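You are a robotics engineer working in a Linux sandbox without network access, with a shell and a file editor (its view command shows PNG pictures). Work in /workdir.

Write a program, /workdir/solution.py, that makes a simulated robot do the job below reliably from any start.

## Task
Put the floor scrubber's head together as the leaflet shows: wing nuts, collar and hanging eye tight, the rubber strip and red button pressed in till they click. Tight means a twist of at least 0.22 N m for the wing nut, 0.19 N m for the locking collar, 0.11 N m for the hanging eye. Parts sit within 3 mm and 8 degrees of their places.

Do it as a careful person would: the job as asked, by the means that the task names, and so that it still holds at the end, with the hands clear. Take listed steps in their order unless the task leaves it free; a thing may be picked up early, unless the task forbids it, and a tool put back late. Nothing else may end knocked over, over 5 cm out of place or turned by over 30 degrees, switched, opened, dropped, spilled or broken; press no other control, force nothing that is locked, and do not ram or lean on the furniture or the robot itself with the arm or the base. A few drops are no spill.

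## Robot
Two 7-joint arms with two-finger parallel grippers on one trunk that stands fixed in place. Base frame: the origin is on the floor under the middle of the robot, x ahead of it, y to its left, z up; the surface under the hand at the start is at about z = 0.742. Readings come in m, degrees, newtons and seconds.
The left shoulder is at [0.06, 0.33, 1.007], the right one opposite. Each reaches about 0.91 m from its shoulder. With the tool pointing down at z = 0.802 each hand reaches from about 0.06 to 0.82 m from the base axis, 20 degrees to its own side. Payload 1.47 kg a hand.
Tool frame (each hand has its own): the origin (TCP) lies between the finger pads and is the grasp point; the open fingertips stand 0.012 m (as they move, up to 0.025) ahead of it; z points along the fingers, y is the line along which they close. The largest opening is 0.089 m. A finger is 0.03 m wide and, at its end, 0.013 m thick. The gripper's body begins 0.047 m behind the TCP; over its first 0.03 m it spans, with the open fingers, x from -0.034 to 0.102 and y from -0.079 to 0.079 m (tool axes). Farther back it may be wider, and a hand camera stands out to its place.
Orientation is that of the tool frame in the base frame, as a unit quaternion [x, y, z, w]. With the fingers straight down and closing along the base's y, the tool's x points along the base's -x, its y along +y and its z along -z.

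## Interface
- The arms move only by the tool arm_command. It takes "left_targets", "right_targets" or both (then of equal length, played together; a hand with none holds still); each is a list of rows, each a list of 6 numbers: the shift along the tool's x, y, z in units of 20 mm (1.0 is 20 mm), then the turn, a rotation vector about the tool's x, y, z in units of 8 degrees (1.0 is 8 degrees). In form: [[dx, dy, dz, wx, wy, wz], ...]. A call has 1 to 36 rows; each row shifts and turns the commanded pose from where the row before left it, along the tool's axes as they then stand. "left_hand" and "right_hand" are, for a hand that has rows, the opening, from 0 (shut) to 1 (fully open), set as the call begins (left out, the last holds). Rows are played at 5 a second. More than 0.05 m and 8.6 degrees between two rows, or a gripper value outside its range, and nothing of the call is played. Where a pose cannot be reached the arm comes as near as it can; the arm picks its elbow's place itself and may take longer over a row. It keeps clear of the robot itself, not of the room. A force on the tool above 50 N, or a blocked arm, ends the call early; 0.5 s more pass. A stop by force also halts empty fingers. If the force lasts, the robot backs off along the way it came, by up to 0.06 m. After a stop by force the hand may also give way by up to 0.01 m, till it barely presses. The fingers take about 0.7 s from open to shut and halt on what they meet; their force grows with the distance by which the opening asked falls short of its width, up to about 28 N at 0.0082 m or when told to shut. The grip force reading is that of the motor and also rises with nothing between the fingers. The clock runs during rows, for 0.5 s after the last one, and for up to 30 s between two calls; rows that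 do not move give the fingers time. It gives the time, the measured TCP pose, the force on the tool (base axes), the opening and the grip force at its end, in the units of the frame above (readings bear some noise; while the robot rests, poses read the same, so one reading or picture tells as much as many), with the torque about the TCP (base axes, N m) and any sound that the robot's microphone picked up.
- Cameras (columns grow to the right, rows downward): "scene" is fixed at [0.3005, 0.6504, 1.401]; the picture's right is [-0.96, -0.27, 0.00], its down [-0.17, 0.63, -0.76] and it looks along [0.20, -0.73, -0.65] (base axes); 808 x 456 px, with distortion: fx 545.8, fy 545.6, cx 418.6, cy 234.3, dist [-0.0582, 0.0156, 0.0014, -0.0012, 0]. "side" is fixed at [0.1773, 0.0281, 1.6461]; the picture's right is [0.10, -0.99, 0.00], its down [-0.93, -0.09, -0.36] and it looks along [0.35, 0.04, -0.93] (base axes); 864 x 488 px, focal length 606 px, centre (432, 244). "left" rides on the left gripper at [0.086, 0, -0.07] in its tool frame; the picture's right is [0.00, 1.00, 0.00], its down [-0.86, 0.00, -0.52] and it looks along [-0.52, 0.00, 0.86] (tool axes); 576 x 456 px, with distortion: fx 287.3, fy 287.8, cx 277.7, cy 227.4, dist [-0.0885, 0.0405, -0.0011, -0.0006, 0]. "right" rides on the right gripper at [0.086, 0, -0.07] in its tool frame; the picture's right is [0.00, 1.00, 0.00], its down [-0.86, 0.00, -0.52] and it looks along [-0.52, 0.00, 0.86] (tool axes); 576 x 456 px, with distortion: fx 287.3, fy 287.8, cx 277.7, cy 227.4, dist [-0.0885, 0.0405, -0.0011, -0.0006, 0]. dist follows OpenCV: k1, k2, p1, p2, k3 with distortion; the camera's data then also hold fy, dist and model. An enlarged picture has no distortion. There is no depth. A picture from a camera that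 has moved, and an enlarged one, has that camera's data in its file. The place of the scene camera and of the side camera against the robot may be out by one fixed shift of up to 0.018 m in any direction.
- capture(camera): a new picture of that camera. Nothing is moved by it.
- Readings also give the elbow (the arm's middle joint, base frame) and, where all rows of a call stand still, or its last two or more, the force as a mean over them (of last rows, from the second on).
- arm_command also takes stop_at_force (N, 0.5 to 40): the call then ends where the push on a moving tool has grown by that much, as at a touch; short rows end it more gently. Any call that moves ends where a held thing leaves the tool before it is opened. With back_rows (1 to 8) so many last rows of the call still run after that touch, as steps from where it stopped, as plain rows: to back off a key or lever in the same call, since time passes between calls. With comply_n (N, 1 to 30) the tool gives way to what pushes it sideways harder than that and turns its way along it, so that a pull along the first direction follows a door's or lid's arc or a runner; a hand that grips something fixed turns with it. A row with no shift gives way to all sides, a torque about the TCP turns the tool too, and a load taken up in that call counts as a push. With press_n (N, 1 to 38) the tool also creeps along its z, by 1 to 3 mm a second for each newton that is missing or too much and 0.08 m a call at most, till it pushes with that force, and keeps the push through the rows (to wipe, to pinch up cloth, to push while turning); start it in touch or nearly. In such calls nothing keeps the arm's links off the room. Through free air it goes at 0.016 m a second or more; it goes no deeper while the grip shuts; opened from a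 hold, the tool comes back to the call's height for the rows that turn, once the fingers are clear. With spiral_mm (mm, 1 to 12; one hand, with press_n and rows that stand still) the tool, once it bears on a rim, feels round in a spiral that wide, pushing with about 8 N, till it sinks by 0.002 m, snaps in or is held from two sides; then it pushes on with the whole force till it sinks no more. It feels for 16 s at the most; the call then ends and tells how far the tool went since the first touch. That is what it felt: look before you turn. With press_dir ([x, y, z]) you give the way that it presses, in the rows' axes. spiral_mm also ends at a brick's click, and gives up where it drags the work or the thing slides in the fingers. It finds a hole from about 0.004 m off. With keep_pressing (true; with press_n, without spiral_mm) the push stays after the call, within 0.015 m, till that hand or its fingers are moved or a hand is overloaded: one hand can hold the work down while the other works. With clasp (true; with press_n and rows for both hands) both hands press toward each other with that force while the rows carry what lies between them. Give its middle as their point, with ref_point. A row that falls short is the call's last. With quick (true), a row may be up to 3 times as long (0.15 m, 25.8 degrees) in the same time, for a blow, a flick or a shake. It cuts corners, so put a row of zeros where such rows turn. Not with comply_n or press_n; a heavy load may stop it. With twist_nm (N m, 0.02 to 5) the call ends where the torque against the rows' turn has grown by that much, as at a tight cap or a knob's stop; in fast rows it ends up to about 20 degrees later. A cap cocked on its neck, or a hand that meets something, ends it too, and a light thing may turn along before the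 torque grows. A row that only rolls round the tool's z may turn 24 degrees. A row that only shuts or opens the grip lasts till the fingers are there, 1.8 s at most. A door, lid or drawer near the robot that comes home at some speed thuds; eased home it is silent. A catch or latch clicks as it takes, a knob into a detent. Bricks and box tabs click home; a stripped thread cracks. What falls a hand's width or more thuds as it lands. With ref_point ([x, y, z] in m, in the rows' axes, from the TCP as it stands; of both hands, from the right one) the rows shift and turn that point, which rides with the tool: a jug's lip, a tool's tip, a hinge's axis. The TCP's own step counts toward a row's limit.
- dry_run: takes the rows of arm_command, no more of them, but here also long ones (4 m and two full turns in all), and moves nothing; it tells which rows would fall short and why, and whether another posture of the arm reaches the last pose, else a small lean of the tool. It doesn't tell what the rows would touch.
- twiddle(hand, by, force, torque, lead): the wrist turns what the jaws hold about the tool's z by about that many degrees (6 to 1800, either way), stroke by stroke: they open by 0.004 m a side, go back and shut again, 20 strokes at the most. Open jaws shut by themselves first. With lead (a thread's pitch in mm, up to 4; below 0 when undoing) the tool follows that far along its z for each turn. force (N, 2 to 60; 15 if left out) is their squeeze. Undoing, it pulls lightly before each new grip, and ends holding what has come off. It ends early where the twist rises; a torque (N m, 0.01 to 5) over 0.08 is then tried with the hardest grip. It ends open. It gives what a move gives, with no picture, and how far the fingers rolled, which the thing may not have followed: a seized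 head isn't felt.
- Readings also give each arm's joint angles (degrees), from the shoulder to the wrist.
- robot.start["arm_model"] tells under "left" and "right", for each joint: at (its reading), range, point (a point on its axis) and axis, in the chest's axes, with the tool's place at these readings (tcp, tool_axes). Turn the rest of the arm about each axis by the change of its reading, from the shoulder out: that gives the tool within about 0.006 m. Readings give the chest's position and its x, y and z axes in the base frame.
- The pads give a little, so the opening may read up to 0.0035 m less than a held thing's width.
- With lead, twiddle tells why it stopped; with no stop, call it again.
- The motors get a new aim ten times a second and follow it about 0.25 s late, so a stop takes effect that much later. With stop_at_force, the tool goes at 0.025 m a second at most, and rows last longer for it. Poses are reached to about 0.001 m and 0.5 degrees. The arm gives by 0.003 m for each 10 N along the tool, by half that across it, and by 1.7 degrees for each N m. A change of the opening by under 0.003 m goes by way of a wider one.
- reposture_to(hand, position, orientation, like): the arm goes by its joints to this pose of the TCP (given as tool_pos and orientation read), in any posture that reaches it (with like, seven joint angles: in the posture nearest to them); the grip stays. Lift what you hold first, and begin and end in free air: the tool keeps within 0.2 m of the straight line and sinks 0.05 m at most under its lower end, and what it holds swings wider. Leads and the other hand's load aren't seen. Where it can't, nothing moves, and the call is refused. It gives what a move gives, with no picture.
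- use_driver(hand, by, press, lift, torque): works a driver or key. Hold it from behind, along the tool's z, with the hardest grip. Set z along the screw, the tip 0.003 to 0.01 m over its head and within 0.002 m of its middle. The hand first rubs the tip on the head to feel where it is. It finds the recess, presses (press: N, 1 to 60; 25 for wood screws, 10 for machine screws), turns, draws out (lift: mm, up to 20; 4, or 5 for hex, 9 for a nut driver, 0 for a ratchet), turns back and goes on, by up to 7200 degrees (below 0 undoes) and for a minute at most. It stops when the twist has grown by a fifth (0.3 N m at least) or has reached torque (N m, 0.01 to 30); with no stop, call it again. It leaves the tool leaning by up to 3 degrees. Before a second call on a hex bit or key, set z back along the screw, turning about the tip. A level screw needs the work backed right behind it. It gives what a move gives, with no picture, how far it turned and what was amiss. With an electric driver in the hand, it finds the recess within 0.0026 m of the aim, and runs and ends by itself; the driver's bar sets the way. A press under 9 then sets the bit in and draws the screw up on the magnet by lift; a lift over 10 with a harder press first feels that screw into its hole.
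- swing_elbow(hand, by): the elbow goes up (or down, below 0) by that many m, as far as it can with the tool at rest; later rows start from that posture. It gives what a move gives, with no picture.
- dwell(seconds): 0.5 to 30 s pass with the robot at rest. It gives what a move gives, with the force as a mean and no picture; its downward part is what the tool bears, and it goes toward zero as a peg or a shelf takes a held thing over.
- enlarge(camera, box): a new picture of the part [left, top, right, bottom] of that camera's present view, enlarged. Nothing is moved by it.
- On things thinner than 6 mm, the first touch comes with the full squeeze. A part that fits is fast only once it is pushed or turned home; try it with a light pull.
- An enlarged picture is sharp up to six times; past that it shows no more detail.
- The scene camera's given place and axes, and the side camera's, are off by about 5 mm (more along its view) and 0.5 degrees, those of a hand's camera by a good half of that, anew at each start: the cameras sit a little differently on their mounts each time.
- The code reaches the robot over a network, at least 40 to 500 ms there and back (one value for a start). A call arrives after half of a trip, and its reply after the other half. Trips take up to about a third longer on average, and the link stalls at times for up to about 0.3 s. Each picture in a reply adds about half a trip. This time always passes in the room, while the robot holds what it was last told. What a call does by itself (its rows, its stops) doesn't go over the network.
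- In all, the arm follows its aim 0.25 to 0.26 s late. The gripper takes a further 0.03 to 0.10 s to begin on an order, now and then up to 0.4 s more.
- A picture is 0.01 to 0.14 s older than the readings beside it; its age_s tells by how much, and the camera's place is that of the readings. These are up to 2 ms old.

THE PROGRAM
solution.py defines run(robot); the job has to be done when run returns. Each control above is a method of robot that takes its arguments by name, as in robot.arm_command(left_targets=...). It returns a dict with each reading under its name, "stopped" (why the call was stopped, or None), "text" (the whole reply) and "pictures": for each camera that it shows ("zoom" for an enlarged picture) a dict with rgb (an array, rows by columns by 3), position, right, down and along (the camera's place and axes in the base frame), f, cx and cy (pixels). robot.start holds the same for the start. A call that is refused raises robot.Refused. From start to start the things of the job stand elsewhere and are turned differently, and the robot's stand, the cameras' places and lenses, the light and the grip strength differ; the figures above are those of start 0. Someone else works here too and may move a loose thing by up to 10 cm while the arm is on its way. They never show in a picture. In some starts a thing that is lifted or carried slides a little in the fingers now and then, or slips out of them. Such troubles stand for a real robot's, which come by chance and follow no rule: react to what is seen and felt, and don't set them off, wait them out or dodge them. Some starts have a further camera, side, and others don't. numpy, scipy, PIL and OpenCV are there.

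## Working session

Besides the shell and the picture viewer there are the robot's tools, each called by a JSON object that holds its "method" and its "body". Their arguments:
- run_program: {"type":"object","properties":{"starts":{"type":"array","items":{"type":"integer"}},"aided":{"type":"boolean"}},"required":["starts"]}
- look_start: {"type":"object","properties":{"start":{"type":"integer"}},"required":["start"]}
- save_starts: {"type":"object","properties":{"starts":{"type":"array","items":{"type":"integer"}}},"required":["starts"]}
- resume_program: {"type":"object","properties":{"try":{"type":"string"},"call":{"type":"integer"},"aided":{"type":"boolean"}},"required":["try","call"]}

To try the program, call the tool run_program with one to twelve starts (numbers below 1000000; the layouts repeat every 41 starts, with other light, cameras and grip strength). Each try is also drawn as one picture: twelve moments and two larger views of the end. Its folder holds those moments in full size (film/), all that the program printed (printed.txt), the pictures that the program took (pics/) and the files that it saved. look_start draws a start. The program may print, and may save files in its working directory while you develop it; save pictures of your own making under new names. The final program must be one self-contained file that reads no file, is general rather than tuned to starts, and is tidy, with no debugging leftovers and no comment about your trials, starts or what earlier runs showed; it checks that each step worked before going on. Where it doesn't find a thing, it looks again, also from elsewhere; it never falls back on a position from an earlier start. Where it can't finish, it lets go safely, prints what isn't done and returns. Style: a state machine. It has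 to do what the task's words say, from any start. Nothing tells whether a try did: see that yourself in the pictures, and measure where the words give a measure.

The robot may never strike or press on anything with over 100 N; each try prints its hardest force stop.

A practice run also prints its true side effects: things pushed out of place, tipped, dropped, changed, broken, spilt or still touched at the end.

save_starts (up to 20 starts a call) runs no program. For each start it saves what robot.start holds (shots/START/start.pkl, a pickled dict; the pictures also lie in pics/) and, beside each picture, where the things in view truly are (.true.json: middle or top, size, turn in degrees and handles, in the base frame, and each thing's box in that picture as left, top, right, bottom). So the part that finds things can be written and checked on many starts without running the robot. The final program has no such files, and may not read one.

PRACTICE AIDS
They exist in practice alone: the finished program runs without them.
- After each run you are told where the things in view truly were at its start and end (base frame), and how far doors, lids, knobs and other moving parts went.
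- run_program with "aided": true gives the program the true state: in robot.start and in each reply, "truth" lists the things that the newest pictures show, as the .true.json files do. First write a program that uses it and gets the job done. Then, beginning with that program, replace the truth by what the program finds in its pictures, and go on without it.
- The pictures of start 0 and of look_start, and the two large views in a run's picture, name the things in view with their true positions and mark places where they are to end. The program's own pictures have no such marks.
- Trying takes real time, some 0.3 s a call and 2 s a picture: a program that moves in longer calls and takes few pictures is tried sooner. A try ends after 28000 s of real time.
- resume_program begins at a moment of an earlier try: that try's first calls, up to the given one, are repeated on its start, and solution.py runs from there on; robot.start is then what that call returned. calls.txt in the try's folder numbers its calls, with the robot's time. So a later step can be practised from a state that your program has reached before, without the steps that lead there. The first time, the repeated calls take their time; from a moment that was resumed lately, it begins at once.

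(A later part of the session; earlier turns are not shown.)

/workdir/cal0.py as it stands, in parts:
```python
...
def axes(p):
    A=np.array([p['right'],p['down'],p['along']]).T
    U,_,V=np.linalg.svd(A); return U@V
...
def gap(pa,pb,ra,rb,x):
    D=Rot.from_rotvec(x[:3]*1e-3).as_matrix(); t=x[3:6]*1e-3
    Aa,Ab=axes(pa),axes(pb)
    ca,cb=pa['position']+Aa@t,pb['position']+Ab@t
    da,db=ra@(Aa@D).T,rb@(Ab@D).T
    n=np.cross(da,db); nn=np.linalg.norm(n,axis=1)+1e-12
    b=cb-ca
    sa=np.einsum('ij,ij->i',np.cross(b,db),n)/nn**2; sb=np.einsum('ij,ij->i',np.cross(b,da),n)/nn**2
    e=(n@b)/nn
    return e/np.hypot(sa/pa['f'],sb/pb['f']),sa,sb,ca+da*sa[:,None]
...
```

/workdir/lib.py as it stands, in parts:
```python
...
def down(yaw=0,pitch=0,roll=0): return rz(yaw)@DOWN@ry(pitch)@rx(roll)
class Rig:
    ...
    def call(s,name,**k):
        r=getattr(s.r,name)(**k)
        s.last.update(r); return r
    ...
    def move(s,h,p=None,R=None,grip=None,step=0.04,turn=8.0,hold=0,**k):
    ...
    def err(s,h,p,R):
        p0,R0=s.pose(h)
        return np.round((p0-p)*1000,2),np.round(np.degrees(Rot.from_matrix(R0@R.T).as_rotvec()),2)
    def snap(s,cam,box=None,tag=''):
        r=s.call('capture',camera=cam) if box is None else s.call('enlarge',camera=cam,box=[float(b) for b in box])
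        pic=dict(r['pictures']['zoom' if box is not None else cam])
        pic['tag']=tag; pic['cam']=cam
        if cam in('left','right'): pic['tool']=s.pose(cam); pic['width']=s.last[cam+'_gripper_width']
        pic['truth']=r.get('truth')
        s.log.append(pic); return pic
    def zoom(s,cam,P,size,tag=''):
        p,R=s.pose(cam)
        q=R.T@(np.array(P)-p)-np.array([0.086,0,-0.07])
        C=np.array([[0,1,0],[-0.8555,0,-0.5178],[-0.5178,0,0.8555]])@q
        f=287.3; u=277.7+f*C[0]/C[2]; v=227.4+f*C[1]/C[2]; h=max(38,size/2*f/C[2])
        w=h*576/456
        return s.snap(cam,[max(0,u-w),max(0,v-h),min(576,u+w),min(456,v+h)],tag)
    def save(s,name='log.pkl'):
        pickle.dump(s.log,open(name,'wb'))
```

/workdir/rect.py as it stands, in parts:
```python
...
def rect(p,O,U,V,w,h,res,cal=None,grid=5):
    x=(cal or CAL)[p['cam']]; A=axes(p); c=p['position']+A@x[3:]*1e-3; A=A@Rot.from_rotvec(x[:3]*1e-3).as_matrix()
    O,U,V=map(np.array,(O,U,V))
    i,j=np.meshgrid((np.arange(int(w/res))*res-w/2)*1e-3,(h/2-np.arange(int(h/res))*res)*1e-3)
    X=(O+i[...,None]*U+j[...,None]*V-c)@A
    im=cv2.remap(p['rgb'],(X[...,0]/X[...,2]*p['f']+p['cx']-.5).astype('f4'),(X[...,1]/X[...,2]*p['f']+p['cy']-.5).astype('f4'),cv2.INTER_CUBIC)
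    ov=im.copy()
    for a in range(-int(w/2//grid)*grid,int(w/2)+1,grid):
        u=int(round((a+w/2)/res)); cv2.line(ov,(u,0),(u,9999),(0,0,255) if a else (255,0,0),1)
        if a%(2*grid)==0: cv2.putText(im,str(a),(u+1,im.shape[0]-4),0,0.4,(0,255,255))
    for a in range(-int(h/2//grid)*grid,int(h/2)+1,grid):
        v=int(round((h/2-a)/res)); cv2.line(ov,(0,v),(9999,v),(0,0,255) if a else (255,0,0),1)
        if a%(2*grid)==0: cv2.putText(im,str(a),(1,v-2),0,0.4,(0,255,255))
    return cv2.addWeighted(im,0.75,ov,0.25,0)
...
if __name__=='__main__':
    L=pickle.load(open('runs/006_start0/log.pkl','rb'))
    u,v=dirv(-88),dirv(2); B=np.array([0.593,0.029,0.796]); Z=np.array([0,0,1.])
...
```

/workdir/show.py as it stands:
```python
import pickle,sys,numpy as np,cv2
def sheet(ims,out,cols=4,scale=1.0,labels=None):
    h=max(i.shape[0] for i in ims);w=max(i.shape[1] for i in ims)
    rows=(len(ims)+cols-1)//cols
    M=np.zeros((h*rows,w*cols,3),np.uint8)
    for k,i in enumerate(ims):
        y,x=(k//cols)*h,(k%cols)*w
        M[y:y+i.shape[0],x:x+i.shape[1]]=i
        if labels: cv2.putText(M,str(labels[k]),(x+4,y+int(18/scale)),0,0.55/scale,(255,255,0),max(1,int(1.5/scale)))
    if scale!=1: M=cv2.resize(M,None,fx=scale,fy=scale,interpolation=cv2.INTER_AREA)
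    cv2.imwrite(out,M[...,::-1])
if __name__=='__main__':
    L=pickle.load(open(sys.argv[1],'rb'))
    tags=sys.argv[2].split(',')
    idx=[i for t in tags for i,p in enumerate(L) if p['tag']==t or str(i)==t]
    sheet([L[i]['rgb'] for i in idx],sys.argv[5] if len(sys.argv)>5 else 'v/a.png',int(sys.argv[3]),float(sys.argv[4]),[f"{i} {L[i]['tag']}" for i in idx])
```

View /workdir/v/a.png

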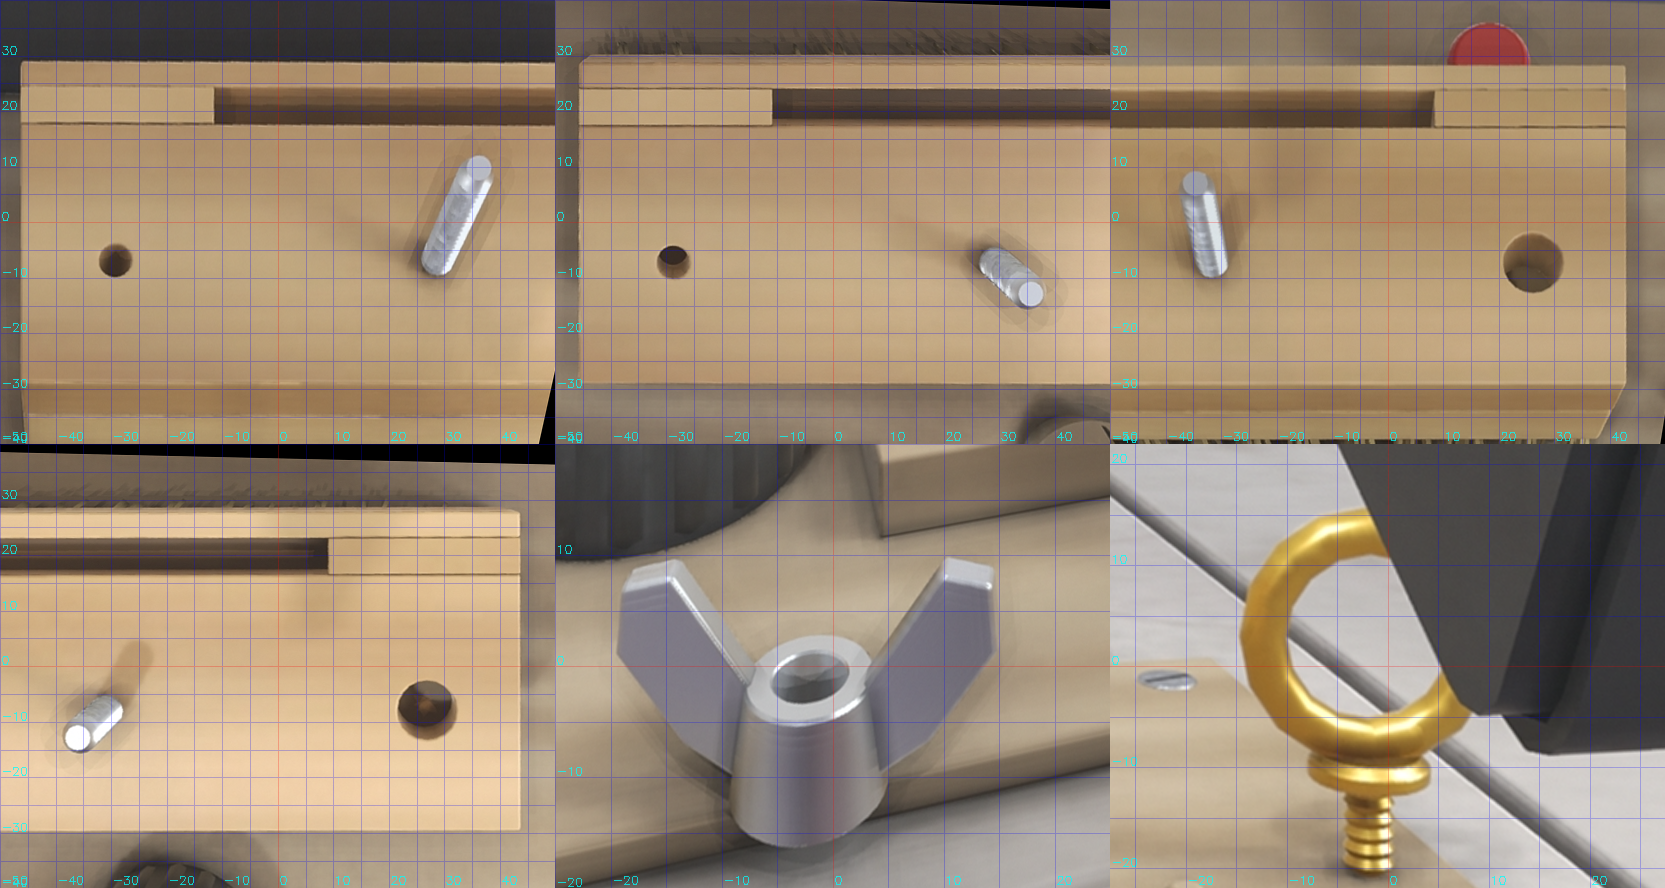

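```bash
mkdir -p /workdir/src; cd /workdir; cat > src/p10_geometry.py <<'E'
import itertools

import cv2
import numpy as np
from scipy.optimize import least_squares
from scipy.spatial.transform import Rotation

MM = 1e-3
X, Y, Z = np.eye(3)


# ---------------------------------------------------------------- geometry

def unit(v):
    v = np.asarray(v, float)
    return v / (np.linalg.norm(v, axis=-1, keepdims=True) + 1e-12)


def turn(axis, degrees):
    return Rotation.from_rotvec(unit(axis) * np.radians(degrees)).as_matrix()


def heading(v):
    return float(np.degrees(np.arctan2(v[1], v[0])))


def angle(a, b):
    return float(np.degrees(np.arccos(np.clip(unit(a) @ unit(b), -1, 1))))


def wrap(degrees, period=360.0):
    return (degrees + period / 2) % period - period / 2


def swing(a, b):
    """The shortest rotation that takes direction a to direction b."""
    axis = np.cross(a, b)
    return turn(axis if np.linalg.norm(axis) > 1e-9 else np.cross(a, [0.6, 0.8, 0.1]), angle(a, b))


class Pose:
    """A rigid frame: `a @ b` chains two frames, `a(points)` maps points out of the frame."""

    def __init__(self, p=(0, 0, 0), R=None):
        self.p = np.array(p, float)
        self.R = np.eye(3) if R is None else np.array(R, float)

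    def __matmul__(self, other):
        return Pose(self(other.p), self.R @ other.R)

    def __call__(self, points):
        return np.asarray(points, float) @ self.R.T + self.p

    @property
    def inv(self):
        return Pose(-self.R.T @ self.p, self.R.T)

    @property
    def axis(self):
        return self.R[:, 2]

    def shifted(self, v):
        return Pose(self.p + v, self.R)

    def turned(self, R, about=None):
        about = self.p if about is None else about
        return Pose(about + R @ (self.p - about), R @ self.R)

    def nudged(self, step):
        """Shifted by step[:3] and turned by the rotation vector step[3:], both in the outer axes."""
        return Pose(self.p + step[:3], Rotation.from_rotvec(step[3:]).as_matrix() @ self.R)

    def gap(self, other):
        """Distance in m and angle in degrees to another frame."""
        return (float(np.linalg.norm(other.p - self.p)),
                float(np.degrees(Rotation.from_matrix(self.R.T @ other.R).magnitude())))

    def towards(self, other, share):
        spin = Rotation.from_matrix(other.R @ self.R.T).as_rotvec()
        return self.nudged(share * np.r_[other.p - self.p, spin])
E
cat > src/p20_shapes.py <<'E'


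# ---------------------------------------------------------------- shapes of the parts (mm)

def lathe(profile, sides=32):
    """Faces of a solid of revolution about z; its (radius, height) profile runs anticlockwise."""
    rim = [(np.cos(a), np.sin(a)) for a in np.linspace(0, 2 * np.pi, sides + 1)]
    faces = []
    for (r0, z0), (r1, z1) in zip(profile, profile[1:] + profile[:1]):
        for (c0, s0), (c1, s1) in zip(rim, rim[1:]) if r0 or r1 else []:
            face = [(r0 * c0, r0 * s0, z0), (r0 * c1, r0 * s1, z0), (r1 * c1, r1 * s1, z1), (r1 * c0, r1 * s0, z1)]
            faces.append(np.array(face[1:] if not r0 else face[:3] if not r1 else face))
    return faces


def prism(outline, z0, z1):
    """Faces of a convex, anticlockwise outline drawn out from z0 to z1."""
    sides = [[(*a, z0), (*b, z0), (*b, z1), (*a, z1)] for a, b in zip(outline, outline[1:] + outline[:1])]
    return [np.array(f, float) for f in sides + [[(*a, z1) for a in outline], [(*a, z0) for a in outline[::-1]]]]


def rectangle(x0, x1, y0, y1):
    return [(x0, y0), (x1, y0), (x1, y1), (x0, y1)]


def circle(x, y, r, sides=24):
    return [(x + r * np.cos(a), y + r * np.sin(a)) for a in np.arange(sides) * 2 * np.pi / sides]


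def placed(faces, p=(0, 0, 0), R=None):
    return [Pose(p, R)(f) for f in faces]


class Shape:
    """Points along the edges of a solid, from which its outline in any view is picked.

    `openings` are (outline, height) pairs: the rims of holes in a face that looks up.
    """

    def __init__(self, faces, spacing, openings=()):
        edges, triangles = {}, []
        for f in faces:
            normal = unit(np.cross(f[1] - f[0], f[2] - f[0]))
            triangles += [f[[0, i, i + 1]] for i in range(1, len(f) - 1)]
            for a, b in zip(f, np.roll(f, -1, 0)):
                key = frozenset((tuple(a.round(4) + 0), tuple(b.round(4) + 0)))
                edges.setdefault(key, [a, b, spacing]).append(normal)
        lines = [(*e, e[3] @ e[4] < 0.82) for e in edges.values() if len(e) == 5 and e[3] @ e[4] < 0.9999]
        for outline, z in openings:
            ring = np.array([(*a, z) for a in outline])
            lines += [(a, b, spacing, Z, Z, True) for a, b in zip(ring, np.roll(ring, -1, 0))]
        rows = []
        for a, b, step, n1, n2, sharp in lines:
            count = max(1, round(np.linalg.norm(b - a) / step))
            rows += [np.r_[(a + (b - a) * (i + 0.5) / count) * MM, unit(b - a), n1, n2, sharp] for i in range(count)]
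        rows = np.array(rows)
        self.points, self.tangents, self.n1, self.n2 = np.split(rows[:, :12], 4, axis=1)
        self.sharp = rows[:, 12] > 0
        self.triangles = np.array(triangles) * MM
        self.centre = (self.points.min(0) + self.points.max(0)) / 2
        self.radius = float(np.linalg.norm(self.points - self.centre, axis=1).max())

    def hides(self, eye, points):
        """Which of the points the solid hides from the eye, all in its own frame."""
        a, b, c = (self.triangles[:, i] - eye for i in range(3))
        normal = np.cross(b - a, c - a)
        depth = np.einsum('ij,ij->i', normal, a)
        front = depth < 0
        a, b, c, normal, depth = a[front], b[front], c[front], normal[front], depth[front]
        rays = points - eye
        rays = (rays - 0.3 * MM * unit(rays)).T
        hit = normal @ rays < depth[:, None]
        for u, v in ((a, b), (b, c), (c, a)):
            hit &= np.cross(u, v) @ rays <= 0
        return hit.any(0)

    def outline(self, eye):
        """Indices of the edge points that show from the eye."""
        sight = eye - self.points
        f1, f2 = np.einsum('ij,ij->i', self.n1, sight) > 0, np.einsum('ij,ij->i', self.n2, sight) > 0
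        index = np.flatnonzero((f1 != f2) | (self.sharp & f1))
        return index[~self.hides(eye, self.points[index])]
E
cat > src/p30_vision.py <<'E'


# ---------------------------------------------------------------- pictures and model fitting

class View:
    """An undistorted picture with the camera frame that came with it and the camera's mounting error."""

    def __init__(self, picture, mount=None):
        left, _, right = np.linalg.svd(np.array([picture['right'], picture['down'], picture['along']]).T)
        self.given = Pose(picture['position'], left @ right)
        self.mount = mount or Pose()
        self.rgb = picture['rgb']
        self.f, self.centre = picture['f'], np.array([picture['cx'], picture['cy']]) - 0.5
        self.size = np.array(self.rgb.shape[1::-1])
        self.blind = []
        self._slopes = None

    @property
    def camera(self):
        return self.given @ self.mount

    def project(self, points):
        q = self.camera.inv(points)
        return q[..., :2] / np.maximum(q[..., 2:], 1e-3) * self.f + self.centre

    def rays(self, pixels):
        q = (np.asarray(pixels, float) - self.centre) / self.f
        return np.concatenate([q, np.ones_like(q[..., :1])], -1) @ self.camera.R.T

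    def on_level(self, pixels, z):
        rays, eye = self.rays(pixels), self.camera.p
        return eye + rays * (z - eye[2]) / rays[..., 2:]

    def scale(self, point):
        """Pixels for each metre at that point."""
        return self.f / max(self.camera.inv(point)[2], 0.02)

    def sees(self, points, others=()):
        """Which points lie in the picture, hidden neither by the fingers nor by other (shape, pose) pairs."""
        pixels = self.project(points)
        seen = np.all((pixels > 3) & (pixels < self.size - 4), axis=-1)
        for shape, pose in [*self.blind, *others]:
            if seen.any():
                seen[seen] = ~shape.hides(pose.inv(self.camera.p), pose.inv(points[seen]))
        return seen

    def slopes(self):
        """Colour gradients along the columns and rows, of the logarithm so that shade matters little."""
        if self._slopes is None:
            image = cv2.GaussianBlur(np.log(self.rgb.astype(np.float32) + 25), (0, 0), 0.8)
            self._slopes = [cv2.Scharr(image, -1, dx, 1 - dx, scale=1 / 32) for dx in (1, 0)]
        return self._slopes

    def contour(self, shape, pose, others=()):
        """The shape's visible edge points: indices, pixels and normals in the picture."""
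        index = shape.outline(pose.inv(self.camera.p))
        index = index[self.sees(pose(shape.points[index]), others)]
        pixels = self.project(pose(shape.points[index]))
        along = self.project(pose(shape.points[index] + shape.tangents[index] * 1e-4)) - pixels
        return index, pixels, unit(along[:, ::-1] * [1, -1])

    def edge_profiles(self, pixels, normals, reach):
        """How clearly an edge crosses each normal (0 to 1, and raw), pixel by pixel to both sides."""
        steps = np.arange(-reach, reach + 1)
        line = pixels[:, None] + steps[:, None] * normals[:, None]
        tangents = normals[:, ::-1] * [1, -1]
        gx, gy = (sum(cv2.remap(g, (line + k * tangents[:, None]).astype(np.float32), None, cv2.INTER_LINEAR)
                      for k in (-1.5, 0, 1.5)) / 3 for g in self.slopes())
        across = np.linalg.norm(gx * normals[:, None, :1] + gy * normals[:, None, 1:], axis=2)
        whole = np.sqrt((gx ** 2 + gy ** 2).sum(2)) + 1e-6
        return across ** 2 / (across ** 2 + EDGE_CONTRAST ** 2) * (across / whole) ** 8, across

    def edge_offsets(self, pixels, normals, spread):
        """For each contour point the way to the likeliest edge, in pixels, and how clear that edge is."""
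        reach = int(np.ceil(2.5 * spread)) + 1
        clear, raw = self.edge_profiles(pixels, normals, reach)
        steps = np.arange(1 - reach, reach)
        before, here, after = raw[:, :-2], raw[:, 1:-1], raw[:, 2:]
        merit = clear[:, 1:-1] * ((here >= before) & (here > after))
        best = (merit * here ** 0.25 * np.exp(-0.5 * (steps / spread) ** 2)).argmax(1)
        pick = np.arange(len(pixels)), best
        fine = 0.5 * (before - after)[pick] / np.minimum((before - 2 * here + after)[pick], -1e-9)
        return steps[best] + np.clip(fine, -0.5, 0.5), merit[pick]


EDGE_CONTRAST = 0.025
FREE = np.eye(6)
LEVEL = FREE[[0, 1, 5]]
UPRIGHT = FREE[[0, 1, 2, 5]]


def measure_edges(view, shape, pose, spread, others=()):
    """Matches of a shape's contour with the picture: points, pixels' normals, offsets in pixels and weights."""
    index, pixels, normals = view.contour(shape, pose, others)
    if len(index) < 5:
        return None
    spread = max(spread * view.scale(pose(shape.centre)), 1.2)
    offsets, clear = view.edge_offsets(pixels, normals, spread)
    return pose(shape.points[index]), normals, offsets, clear / (1 + (offsets / spread) ** 2) ** 2


def pixel_slopes(view, points, normals):
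    """How far each contour pixel moves along its normal for a shift of its point."""
    camera = view.camera
    q = camera.inv(points)
    inner = np.c_[normals, -np.einsum('ij,ij->i', normals, q[:, :2]) / q[:, 2]]
    return (inner * view.f / q[:, 2:]) @ camera.R.T


def fit(shape, pose, views, freedom=FREE, spreads=(2.0, 1.2, 0.7, 0.4, 0.25, 0.15), others=()):
    """Draws the shape onto the edges in the views; `freedom` lists the ways in which it may move."""
    basis = np.array(freedom, float).T * np.repeat([1, 1 / shape.radius], 3)[:, None]
    for spread in np.repeat(spreads, 2):
        centre = pose(shape.centre)
        H, g = np.zeros((6, 6)), np.zeros(6)
        for view in views:
            found = measure_edges(view, shape, pose, spread * MM, others)
            if found:
                points, normals, offsets, weights = found
                slopes = pixel_slopes(view, points, normals)
                J = np.c_[slopes, np.cross(points - centre, slopes)]
                H += J.T @ (J * weights[:, None])
                g += J.T @ (offsets * weights)
        H = basis.T @ H @ basis
        step = basis @ np.linalg.solve(H + np.eye(len(H)) * (1e-3 * np.trace(H) / len(H) + 1), basis.T @ g)
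        pose = pose.turned(Rotation.from_rotvec(step[3:]).as_matrix(), centre).shifted(step[:3])
    return pose


def agreement(shape, pose, views, others=(), slack=0.2 * MM):
    """The share of the shape's visible contour that lies on edges in the views."""
    merits = []
    for view in views:
        index, pixels, normals = view.contour(shape, pose, others)
        if len(index) >= 5:
            spread = max(slack * view.scale(pose(shape.centre)), 1.0)
            offsets, clear = view.edge_offsets(pixels, normals, spread)
            merits.append(clear * np.exp(-0.5 * (offsets / spread) ** 2))
    return float(np.concatenate(merits).sum() / max(sum(map(len, merits)), 40)) if merits else 0.0
E
cat > dev.py <<'E'
"""dev helper: execs all src parts into this namespace"""
import glob,pickle,sys,os,time
for _f in sorted(glob.glob('/workdir/src/p*.py')): exec(compile(open(_f).read(),_f,'exec'))
from show import sheet
np.set_printoptions(precision=2,suppress=True,linewidth=170)
def draw(view,items,others=()):
    im=view.rgb.copy()
    for k,(shape,pose) in enumerate(items):
        i,px,n=view.contour(shape,pose,others)
        for a in px: cv2.circle(im,tuple(int(x) for x in np.round(a*16)),16,[(0,255,255),(255,0,255),(0,255,0),(255,255,0)][k%4],-1,cv2.LINE_AA,4)
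    return im
def mountx(x): return Pose(np.array(x[3:])*MM,Rotation.from_rotvec(np.array(x[:3])*MM).as_matrix())
def pstr(p): return f"{p.p*1000} yaw {heading(p.R[:,0]):.1f} tilt {angle(p.axis,Z):.1f}"
E
cat > shapefit.py <<'E'
from dev import *
UP=turn(X,90)
def block(d):
    f=prism(rectangle(-d['L'],d['L'],-d['W'],d['W']),-d['T'],0)
    for s in(-1,1): f+=placed(lathe([(0,0),(d['sr'],0),(d['sr'],d['sh']-d['sc']),(d['st'],d['sh']),(0,d['sh'])],16),(s*d['sx'],d['y'],0))
    return Shape(f,1.5,[(circle(-d['ex'],d['y'],d['er']),0),(circle(d['bx'],d['y'],d['br']),0),(rectangle(-d['sl'],d['sl'],d['s0'],d['s1']),0)])
def plate(d):
    f=prism(rectangle(-d['L'],d['L'],-d['W'],d['W']),0,d['T'])+lathe([(d['ro'],d['T']),(d['ro'],d['H']-d['c']),(d['rt'],d['H']),(d['ri'],d['H']),(d['ri'],d['T'])])
    return Shape(f,1.5,[(circle(s*d['hx'],0,d['hr']),d['T']) for s in(-1,1)])
def collet(d): return Shape(lathe([(d['ri'],0),(d['rs'],0),(d['rs'],d['hs']),(d['ro'],d['hs']),(d['rt'],d['H']),(d['ri'],d['H'])]),1.5)
def collar(d): return Shape(lathe([(16,0),(d['ro'],0),(d['ro'],d['H']-d['c']),(d['rt'],d['H']),(d['ri'],d['H']),(d['ri'],d['H']-d['t']),(16,d['H']-d['t'])]),1.5)
def button(d): return Shape(lathe([(0,0),(d['rs'],0),(d['rs'],d['hs']),(d['ro'],d['hs']),(d['ro'],d['H']-d['c']),(d['rt'],d['H']),(0,d['H'])]),1)
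def eye(d):
    f=lathe([(0,0),(d['rs'],0),(d['rs'],d['hs']),(d['rc'],d['hs']),(d['rc'],d['hc']),(0,d['hc'])],16)
    return Shape(f+placed(lathe(circle(d['R'],0,d['r'],16)),(0,0,d['zc']),UP),1.5)
def nut(d):
    f=lathe([(d['ri'],0),(d['r0'],0),(d['r1'],d['h']),(d['ri'],d['h'])],24)
    w=placed(prism([(d['x0'],d['z0']),(d['x1'],d['z1']),(d['x2'],d['z2']),(d['x3'],d['z3']),(d['x4'],d['z4'])],-d['t'],d['t']),R=UP)
    return Shape(f+w+placed(w,R=turn(Z,180)),1)
def strip(d):
    return Shape(placed(prism([(-d['w'],0),(d['w'],0),(d['w'],d['h']),(d['t'],d['H']),(-d['t'],d['H']),(-d['w'],d['h'])],-d['L'],d['L']),R=turn(Z,90)@UP),2)
M={'block':(block,dict(L=135,W=29,T=24,sr=2.7,sh=20,sc=1,st=2.2,sx=60,y=-7,ex=118,er=3,bx=118,br=5.4,sl=100.4,s0=17.7,s1=24.3),(0.593,0.031,0.796),-88,('blockL','blockR')),
'plate':(plate,dict(L=74,W=17,T=4,ro=15,H=44,c=1,rt=14,ri=12,hx=60,hr=3.5),(0.504,0.171,0.744),-87,('plate','platew')),
'collet':(collet,dict(ri=9,rs=11.5,hs=11,ro=15,rt=12.5,H=21),(0.526,0.055,0.744),0,('collet',)),
'collar':(collar,dict(ro=20,H=22,c=2,rt=18.5,ri=11,t=3),(0.522,-0.034,0.744),0,('collar',)),
'button':(button,dict(rs=5,hs=8,ro=9,H=18,c=1.5,rt=7.5),(0.655,-0.082,0.744),0,('button',)),
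'eye':(eye,dict(rs=2.3,hs=8,rc=6,hc=10.5,R=11.2,r=2.2,zc=23.5),(0.612,-0.158,0.744),-98,('eye',)),
'nut':(nut,dict(ri=3,r0=7,r1=5.5,h=9.5,x0=5,z0=2,x1=17,z1=12.5,x2=16.5,z2=18.5,x3=12.5,z3=19.5,x4=4.5,z4=8.5,t=1.4),(0.463,-0.050,0.744),-107,('nutR',)),
'strip':(strip,dict(w=3,h=22,t=1,H=32,L=100),(0.66,0.141,0.744),-90,('stripL',))}
L=pickle.load(open('runs/006_start0/log.pkl','rb'))
CAL={'left':np.array([2.6,0.5,2.7,0.5,1.45,3.7]),'right':np.array([-1.5,1.8,-5.5,-1.46,1.1,5.1])}
def views(tags,hand,usetool=False):
    V=[]
    for p in L:
        if p['tag'] in tags and p['cam']==hand:
            v=View(p,mountx(CAL[hand]))
            if usetool:
                c,s=np.cos(np.radians(31.17)),np.sin(np.radians(31.17))
                Mx=np.array([[0,1,0],[-c,0,-s],[-s,0,c]]).T
                v.given.p=p['tool'][0]+v.given.R@Mx.T@[0.086,0,-0.07]
            V.append(v)
    return V
def joint(make,d,pose,V,keys,freedom=LEVEL,cal=None,spreads=(.5,.4,.3,.2,.15,.15,.1,.1)):
    d=dict(d)
    for sp in spreads:
        S=make(d); dS=[]
        for k in keys:
            S2=make({**d,k:d[k]+1e-3})
            if S2.points.shape!=S.points.shape: S2=make({**d,k:d[k]-1e-3}); dS.append(-(S2.points-S.points)*1e6)
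            else: dS.append((S2.points-S.points)*1e6)
        Js,rs,ws=[],[],[]
        for v in V:
            if cal is not None: v.mount=mountx(cal)
            i,px,n=v.contour(S,pose)
            if len(i)<5: continue
            s=max(sp*MM*v.scale(pose.p),1.2); o,c=v.edge_offsets(px,n,s); P=pose(S.points[i]); sl=pixel_slopes(v,P,n)
            J=[np.c_[sl,np.cross(P-pose.p,sl)/S.radius]@freedom.T]+[np.einsum('ij,ij->i',x[i]@pose.R.T,sl)[:,None] for x in dS]
            if cal is not None: J+=[-np.cross(P-v.camera.p,sl)@v.camera.R,-sl@v.given.R]
            Js.append(np.concatenate(J,1)*MM);rs.append(o);ws.append(c/(1+(o/s)**2)**2)
        J,r,w=map(np.concatenate,(Js,rs,ws))
        x=np.linalg.solve(J.T@(J*w[:,None])+np.eye(J.shape[1])*(20 if cal is None else 1),J.T@(r*w))
        n=len(freedom); pose=pose.nudged(x[:n]@freedom*MM*np.repeat([1,1/S.radius],3))
        for k,dx in zip(keys,x[n:]): d[k]+=dx
        if cal is not None: cal=cal+x[-6:]
    return d,pose,cal,np.sqrt((w*r*r).sum()/w.sum())
if __name__=='__main__':
    make,d,p,yaw,tags=M['block']
    for h in('left','right'):
      for ut in(False,True):
        V=views(tags,h,ut); S=make(d); pose=fit(S,Pose(p,turn(Z,yaw)),V,UPRIGHT)
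        keys=['W','sr','sh','st','y','s0','s1']+(['er'] if h=='left' else ['br'])
        dd,pose,cal,e=joint(make,d,pose,V,keys,FREE,CAL[h])
        print(h,ut,pstr(pose),cal,round(e,3),agreement(make(dd),pose,V),{k:round(float(dd[k]),2) for k in keys})
        print('   ',[ (fit(make(dd),pose,[v],FREE[:2],(.4,.3,.2,.1)).p-pose.p)[:2]*1000 for v in V])
E
time python3 shapefit.py | sed 's/array//g'
```

```text
left False [592.71  29.94 795.97] yaw -88.1 tilt 0.5 [2.15 1.17 4.06 0.08 1.45 2.76] 0.462 0.6998538920323519 {'W': 28.95, 'sr': 2.87, 'sh': 20.3, 'st': 2.0, 'y': -6.78, 's0': 17.69, 's1': 24.44, 'er': 2.93}
    [([-0.07,  0.1 ]), ([-0.  , -0.06]), ([0.03, 0.08]), ([ 0.02, -0.16]), ([-0.02,  0.08]), ([-0.01, -0.02]), ([ 0.36, -0.35]), ([-0.02, -0.13])]
left True [593.23  29.06 795.38] yaw -88.0 tilt 0.3 [ 2.53  1.31  0.95 -0.05  1.04  3.02] 0.463 0.7114113405789424 {'W': 28.98, 'sr': 2.89, 'sh': 20.29, 'st': 2.01, 'y': -6.9, 's0': 17.68, 's1': 24.32, 'er': 2.92}
    [([-0.09,  0.09]), ([ 0.01, -0.09]), ([ 0.09, -0.04]), ([-0.1 , -0.06]), ([-0.02,  0.08]), ([-0.05,  0.05]), ([0.05, 0.01]), ([-0.01, -0.22])]
right False [592.63  30.4  794.83] yaw -88.1 tilt 0.3 [-1.58 -1.16 -2.63 -1.23  0.37  5.05] 0.404 0.7530633662483414 {'W': 28.82, 'sr': 2.94, 'sh': 20.17, 'st': 2.01, 'y': -6.91, 's0': 17.62, 's1': 24.29, 'br': 5.36}
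    [([0.04, 0.02]), ([-0.22, -0.19]), ([0.02, 0.17]), ([-0.01, -0.21]), ([-0.01,  0.14]), ([ 0.02, -0.04]), ([-0.06,  0.26]), ([-0.  , -0.12])]
right True [593.07  29.08 796.17] yaw -88.0 tilt 0.2 [-2.49  0.57 -3.36 -1.53  0.25  4.21] 0.475 0.6956131375339005 {'W': 28.89, 'sr': 2.91, 'sh': 20.35, 'st': 2.01, 'y': -6.95, 's0': 17.66, 's1': 24.33, 'br': 5.36}
    [([-0.07, -0.17]), ([-1.22,  0.44]), ([0.09, 0.16]), ([ 0.02, -0.24]), ([-0.04, -0.04]), ([-0.12,  0.07]), ([-0.05,  0.15]), ([-0.04, -0.03])]
real	0m20.057s
user	0m19.999s
sys	0m3.821s
```

```bash
cd /workdir; python3 - <<'E'
import re
s=open('src/p30_vision.py').read()
a=s.index('    """An undistorted picture with'); b=s.index('        self.rgb =')
s=s[:a]+'''    """An undistorted picture, with the tool's frame when it was taken and the camera's frame on the tool."""

    def __init__(self, picture, tool, mount):
        self.tool, self.mount = tool, mount
'''+s[b:]
s=s.replace('return self.given @ self.mount','return self.tool @ self.mount')
open('src/p30_vision.py','w').write(s)
s=open('dev.py').read()
s=s.replace("def mountx(x): return Pose(","""_c,_s=np.cos(np.radians(31.17)),np.sin(np.radians(31.17))
NOM=Pose([0.086,0,-0.07],np.array([[0,1,0],[-_c,0,-_s],[-_s,0,_c]]).T)
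def mountx(x): return NOM@Pose(""")
open('dev.py','w').write(s)
s=open('shapefit.py').read()
a=s.index('def views'); b=s.index('def joint')
s=s[:a]+'''def views(tags,hand=None):
    return [View(p,Pose(*p['tool']),mountx(CAL[p['cam']])) for p in L if p['tag'] in tags and p['cam']==(hand or p['cam'])]
'''+s[b:]
s=s.replace('-sl@v.given.R','-sl@(v.tool@NOM).R')
s=s[:s.index("if __name__")]+'''if __name__=='__main__':
    make,d,p,yaw,tags=M['block']
    for h in('left','right'):
        V=views(tags,h); S=make(d); pose=fit(S,Pose(p,turn(Z,yaw)),V,UPRIGHT)
        keys=['W','sr','sh','st','y','s0','s1']+(['er'] if h=='left' else ['br'])
        dd,pose,CAL[h],e=joint(make,d,pose,V,keys,UPRIGHT,CAL[h])
        print(h,pstr(pose),CAL[h],round(e,3))
    out={}
    for n,(make,d,p,yaw,tags) in M.items():
        V=views(tags); S=make(d); pose=fit(S,Pose(np.array(p)-[0,0.0015,0],turn(Z,yaw)),V,LEVEL if yaw else FREE[:2])
        keys=[k for k in d if (n,k) not in[('strip','L')]]
        dd,pose,_,e=joint(make,d,pose,V,keys,UPRIGHT if n=='block' else LEVEL if yaw else FREE[:2])
        print(n,pstr(pose),round(e,2),round(agreement(make(dd),pose,V),2),{k:round(float(dd[k]),2) for k in keys})
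        out[n]=[draw(v,[(make(dd),pose)]) for v in V]
    sheet([out['block'][1],out['plate'][2],out['plate'][7],out['collet'][1],out['collar'][1],out['button'][7],out['eye'][1],out['eye'][0],out['nut'][1],out['nut'][7],out['strip'][7],out['strip'][5]],'v/a.png',4,0.75)
'''
open('shapefit.py','w').write(s)
E
time python3 shapefit.py | sed 's/array//g'
```

```text
left [593.    28.89 795.8 ] yaw -88.0 tilt 0.0 [3.36 1.11 1.04 0.02 1.28 3.05] 0.497
right [593.1   28.92 795.91] yaw -88.1 tilt 0.0 [-1.68  1.19 -1.65 -1.73  0.36  4.5 ] 0.49
block [592.97  28.93 795.9 ] yaw -88.0 tilt 0.0 0.48 0.71 {'L': 134.92, 'W': 28.89, 'T': 22.54, 'sr': 2.92, 'sh': 20.15, 'sc': 1.45, 'st': 2.0, 'sx': 60.08, 'y': -6.97, 'ex': 117.99, 'er': 2.94, 'bx': 118.09, 'br': 5.37, 'sl': 100.26, 's0': 17.63, 's1': 24.3}
plate [504.09 170.24 744.  ] yaw -86.9 tilt 0.0 0.58 0.59 {'L': 73.82, 'W': 16.9, 'T': 4.75, 'ro': 15.03, 'H': 42.89, 'c': -1.11, 'rt': 13.85, 'ri': 12.46, 'hx': 59.98, 'hr': 3.71}
collet [526.15  54.07 744.  ] yaw 0.0 tilt 0.0 0.82 0.39 {'ri': 9.5, 'rs': 11.57, 'hs': 12.05, 'ro': 15.14, 'rt': 13.25, 'H': 21.06}
collar [522.06 -36.18 744.  ] yaw 0.0 tilt 0.0 0.65 0.61 {'ro': 19.99, 'H': 22.04, 'c': 1.53, 'rt': 18.53, 'ri': 11.55, 't': 3.47}
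button [655.13 -83.83 744.  ] yaw 0.0 tilt 0.0 0.67 0.45 {'rs': 4.7, 'hs': 8.5, 'ro': 8.97, 'H': 18.26, 'c': 2.09, 'rt': 7.48}
eye [ 612.01 -160.26  744.  ] yaw -98.1 tilt 0.0 0.73 0.53 {'rs': 2.1, 'hs': 9.25, 'rc': 5.96, 'hc': 10.67, 'R': 10.55, 'r': 2.24, 'zc': 23.53}
nut [463.   -51.47 744.  ] yaw -106.5 tilt 0.0 0.72 0.51 {'ri': 3.34, 'r0': 6.87, 'r1': 5.6, 'h': 9.89, 'x0': 6.01, 'z0': 0.93, 'x1': 16.79, 'z1': 12.75, 'x2': 16.34, 'z2': 18.78, 'x3': 11.93, 'z3': 19.78, 'x4': 4.32, 'z4': 8.62, 't': 1.39}
strip [659.72 139.7  744.  ] yaw -90.0 tilt 0.0 0.48 0.66 {'w': 2.89, 'h': 24.62, 't': 1.16, 'H': 32.08}
real	0m38.421s
user	0m39.824s
sys	0m1.565s
```

View /workdir/v/a.png

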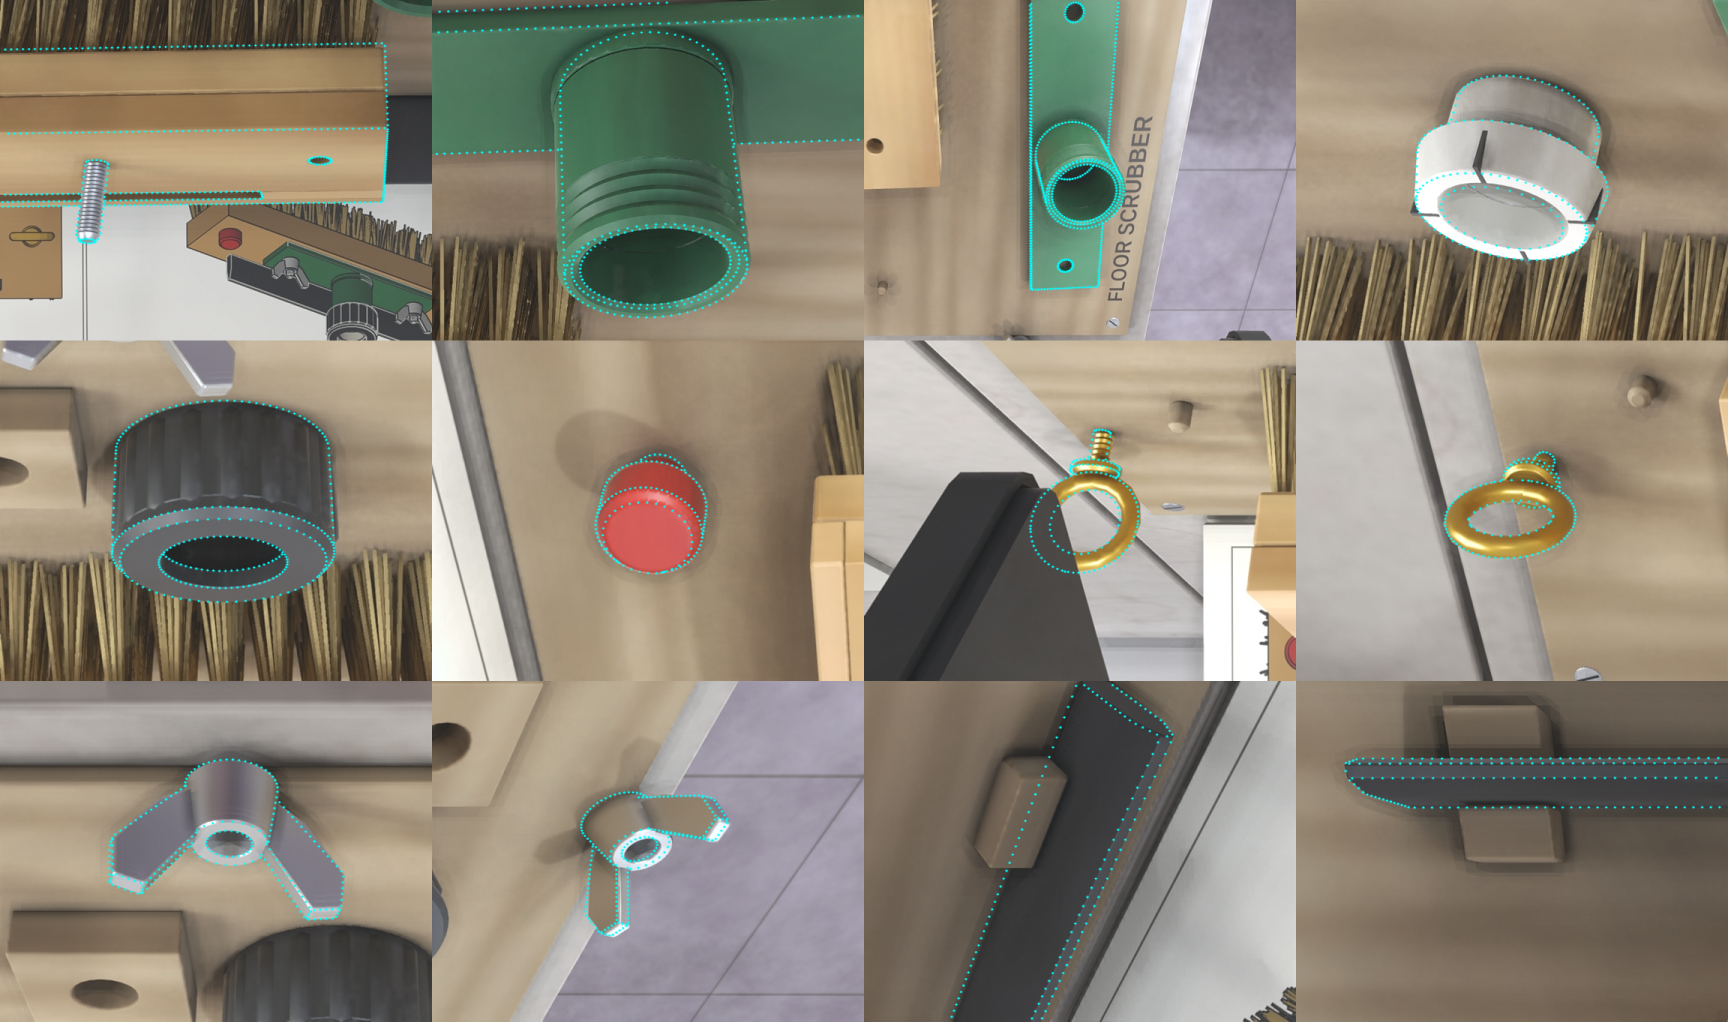

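```bash
cd /workdir
cat > solution.py <<'E'
import os,sys,time
import numpy as np
sys.path.insert(0,'/workdir')
from lib import *
def run(robot):
    g=Rig(robot)
    h='left'
    g.move('left',[0.55,0.15,0.9],down(45))
    g.call('dwell',seconds=0.5)
    p0,R0=g.pose(h)
    def st(d,n=1,z=0):
        rows=[[*(R0.T@np.array(d)/20/n),0,0,0]]*n+[[0]*6]*z
        r=g.call('arm_command',left_targets=[[float(x) for x in q] for q in rows]); print(d,n,z,g.err(h,p0,R0),r['t'])
    for d in [(0,0,0)]*2+[(.2,0,0)]*5+[(-.2,0,0)]*8+[(0,.5,0)]*3+[(0,-.5,0)]*4+[(0,0,-5)]*2+[(0,0,5)]*2: st(d)
    st((0,0,-30),5,1);st((0,0,30),5,1);st((40,0,0),2,2);st((-40,0,0),2,2);st((0,40,0),2,2);st((0,-40,0),2,2)
    # gripper pictures
    g.move('left',[0.45,0.12,0.98],down(90))
    g.move('right',[0.45,-0.12,1.06],down(-10)); g.move('right',[0.45,-0.12,1.06],down(-120))
    g.move('right',[0.45,-0.12,1.06],down(-240))
    g.move('right',[0.45,-0.10,1.02],down(-270,-45)); g.call('dwell',seconds=0.5)
    for yaw in (90,180):
        g.move('left',[0.45,0.12,0.98],down(yaw),hold=2)
        for o in (1,0.6,0.4,0.2,0.0):
            g.move('left',grip=o,hold=6)
            print(o,g.last['left_gripper_width'],g.last['left_finger_force'])
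            p=g.snap('right',[0,0,576,456],tag='grip'); p['other']=g.pose('left'); p['w']=g.last['left_gripper_width']
            p=g.zoom('right',g.pose('left')[0]+[0,0,0.02],0.13,tag='gripz'); p['other']=g.pose('left'); p['w']=g.last['left_gripper_width']
            if yaw==90: g.snap('left',[0,0,576,456],tag='own')
    g.save()
E
```

```text
(no output)
```

{"method": "run_program", "body": {"starts": [0], "aided": true}}

```text
start 0: the program ran to its end; ended at 76 s after 77 calls; force stops 0; side effects: none; picture: runs/007_start0/film.png
truly, at the start (base frame, m): scrubber block middle [0.593, 0.029, 0.78], turned -88.0 degrees; socket plate middle [0.504, 0.17, 0.766], turned -87.0 degrees; collet middle [0.526, 0.054, 0.755], turned -95.0 degrees; wing nut middle [0.519, 0.286, 0.752], turned 131.0 degrees; wing nut middle [0.463, -0.052, 0.754], turned -107.0 degrees; locking collar middle [0.522, -0.036, 0.755], turned -93.0 degrees; rubber strip middle [0.66, 0.14, 0.76], turned -90.0 degrees; colour button middle [0.655, -0.084, 0.753], turned 175.0 degrees; hanging eye middle [0.612, -0.16, 0.763], turned -98.0 degrees; rail post middle [0.415, -0.238, 0.827], turned -90.0 degrees; rail post middle [0.415, -0.298, 0.827], turned -90.0 degrees; short peg middle [0.325, -0.238, 0.782], turned -90.0 degrees; short peg middle [0.325, -0.295, 0.782], turned -90.0 degrees; short peg middle [0.26, -0.238, 0.782], turned -90.0 degrees; new washer middle [0.525, 0.38, 0.757], turned -90.0 degrees; short peg middle [0.26, -0.295, 0.782], turned -90.0 degrees
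truly, at the end (base frame, m): scrubber block middle [0.593, 0.029, 0.78], turned -88.0 degrees; socket plate middle [0.504, 0.17, 0.766], turned -87.0 degrees; collet middle [0.526, 0.054, 0.755], turned -95.0 degrees; wing nut middle [0.519, 0.286, 0.752], turned 131.0 degrees; wing nut middle [0.463, -0.052, 0.754], turned -107.0 degrees; locking collar middle [0.522, -0.036, 0.755], turned -93.0 degrees; rubber strip middle [0.66, 0.14, 0.76], turned -90.0 degrees; colour button middle [0.655, -0.084, 0.753], turned 175.0 degrees; hanging eye middle [0.612, -0.16, 0.763], turned -98.0 degrees; rail post middle [0.415, -0.238, 0.827], turned -90.0 degrees; rail post middle [0.415, -0.298, 0.827], turned -90.0 degrees; short peg middle [0.325, -0.238, 0.782], turned -90.0 degrees; short peg middle [0.325, -0.295, 0.782], turned -90.0 degrees; short peg middle [0.26, -0.238, 0.782], turned -90.0 degrees; new washer middle [0.525, 0.38, 0.757], turned -90.0 degrees; short peg middle [0.26, -0.295, 0.782], turned -90.0 degrees
(0, 0, 0) 1 0 (array([-0.3,  1.1, -1.4]), array([ 0.11,  0.04, -0.  ])) 5.1
(0, 0, 0) 1 0 (array([-0.3,  1. , -2. ]), array([ 0.11,  0.04, -0.  ])) 6.0
(0.2, 0, 0) 1 0 (array([ 0. ,  0.9, -1.2]), array([0., 0., 0.])) 6.8
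(0.2, 0, 0) 1 0 (array([ 0.6,  1.3, -1.1]), array([0., 0., 0.])) 7.5
(0.2, 0, 0) 1 0 (array([ 0.6,  1.3, -1.2]), array([0., 0., 0.])) 8.3
(0.2, 0, 0) 1 0 (array([ 1.4,  2.6, -1. ]), array([0., 0., 0.])) 9.1
(0.2, 0, 0) 1 0 (array([ 2.1,  1.4, -1.1]), array([0., 0., 0.])) 9.8
(-0.2, 0, 0) 1 0 (array([ 2. ,  1.5, -1.2]), array([0., 0., 0.])) 10.6
(-0.2, 0, 0) 1 0 (array([ 1.8,  2.3, -1.1]), array([0., 0., 0.])) 11.3
(-0.2, 0, 0) 1 0 (array([1.8, 2.4, 0. ]), array([0., 0., 0.])) 12.1
(-0.2, 0, 0) 1 0 (array([ 1.1,  2.1, -0.6]), array([0., 0., 0.])) 13.0
(-0.2, 0, 0) 1 0 (array([ 1.2,  2.4, -0.8]), array([0., 0., 0.])) 13.9
(-0.2, 0, 0) 1 0 (array([ 0.3,  1.9, -0.6]), array([0., 0., 0.])) 14.6
(-0.2, 0, 0) 1 0 (array([ 0.3,  2. , -0.6]), array([0., 0., 0.])) 15.4
(-0.2, 0, 0) 1 0 (array([ 0.3,  2. , -0.7]), array([0., 0., 0.])) 16.2
(0, 0.5, 0) 1 0 (array([ 0.3,  2. , -0.6]), array([0., 0., 0.])) 16.9
(0, 0.5, 0) 1 0 (array([ 0.1,  3.2, -0.8]), array([0., 0., 0.])) 17.7
(0, 0.5, 0) 1 0 (array([ 0. ,  3.2, -0.7]), array([0., 0., 0.])) 18.4
(0, -0.5, 0) 1 0 (array([ 0. ,  3.2, -0.8]), array([0., 0., 0.])) 19.2
(0, -0.5, 0) 1 0 (array([ 0. ,  3.2, -0.8]), array([0., 0., 0.])) 20.0
(0, -0.5, 0) 1 0 (array([ 0.5,  1.5, -0.6]), array([0., 0., 0.])) 20.7
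(0, -0.5, 0) 1 0 (array([ 0.8,  0.6, -0.7]), array([0., 0., 0.])) 21.5
(0, 0, -5) 1 0 (array([ 0.6,  0.6, -5.1]), array([ 0.11,  0.04, -0.  ])) 22.2
(0, 0, -5) 1 0 (array([  0.7,   1.4, -10.8]), array([0., 0., 0.])) 23.0
(0, 0, 5) 1 0 (array([ 0.3,  1.8, -5.6]), array([0., 0., 0.])) 23.8
(0, 0, 5) 1 0 (array([ 1.5,  1.1, -0.2]), array([0., 0., 0.])) 24.5
(0, 0, -30) 5 1 (array([  1.1,   1.4, -31. ]), array([ 0.11,  0.04, -0.  ])) 26.3
(0, 0, 30) 5 1 (array([ 0.7,  0.3, -0.7]), array([0., 0., 0.])) 28.0
(40, 0, 0) 2 2 (array([41.3,  0.4, -1.6]), array([ 0.11,  0.04, -0.  ])) 29.4
(-40, 0, 0) 2 2 (array([ 1.4, -0.4, -0.5]), array([0., 0., 0.])) 30.8
(0, 40, 0) 2 2 (array([ 1.3, 41.5,  0.5]), array([0., 0., 0.])) 32.1
(0, -40, 0) 2 2 (array([0.1, 1.4, 0.2]), array([0.11, 0.04, 0.11])) 33.5
1 0.0886 0.0
0.6 0.0528 0.1
0.4 0.0359 0.1
0.2 0.0178 0.1
0.0 0.0002 22.0
1 0.0888 0.1
0.6 0.0538 0.1
0.4 0.0356 0.0
0.2 0.0176 0.1
0.0 0.0001 22.8
```

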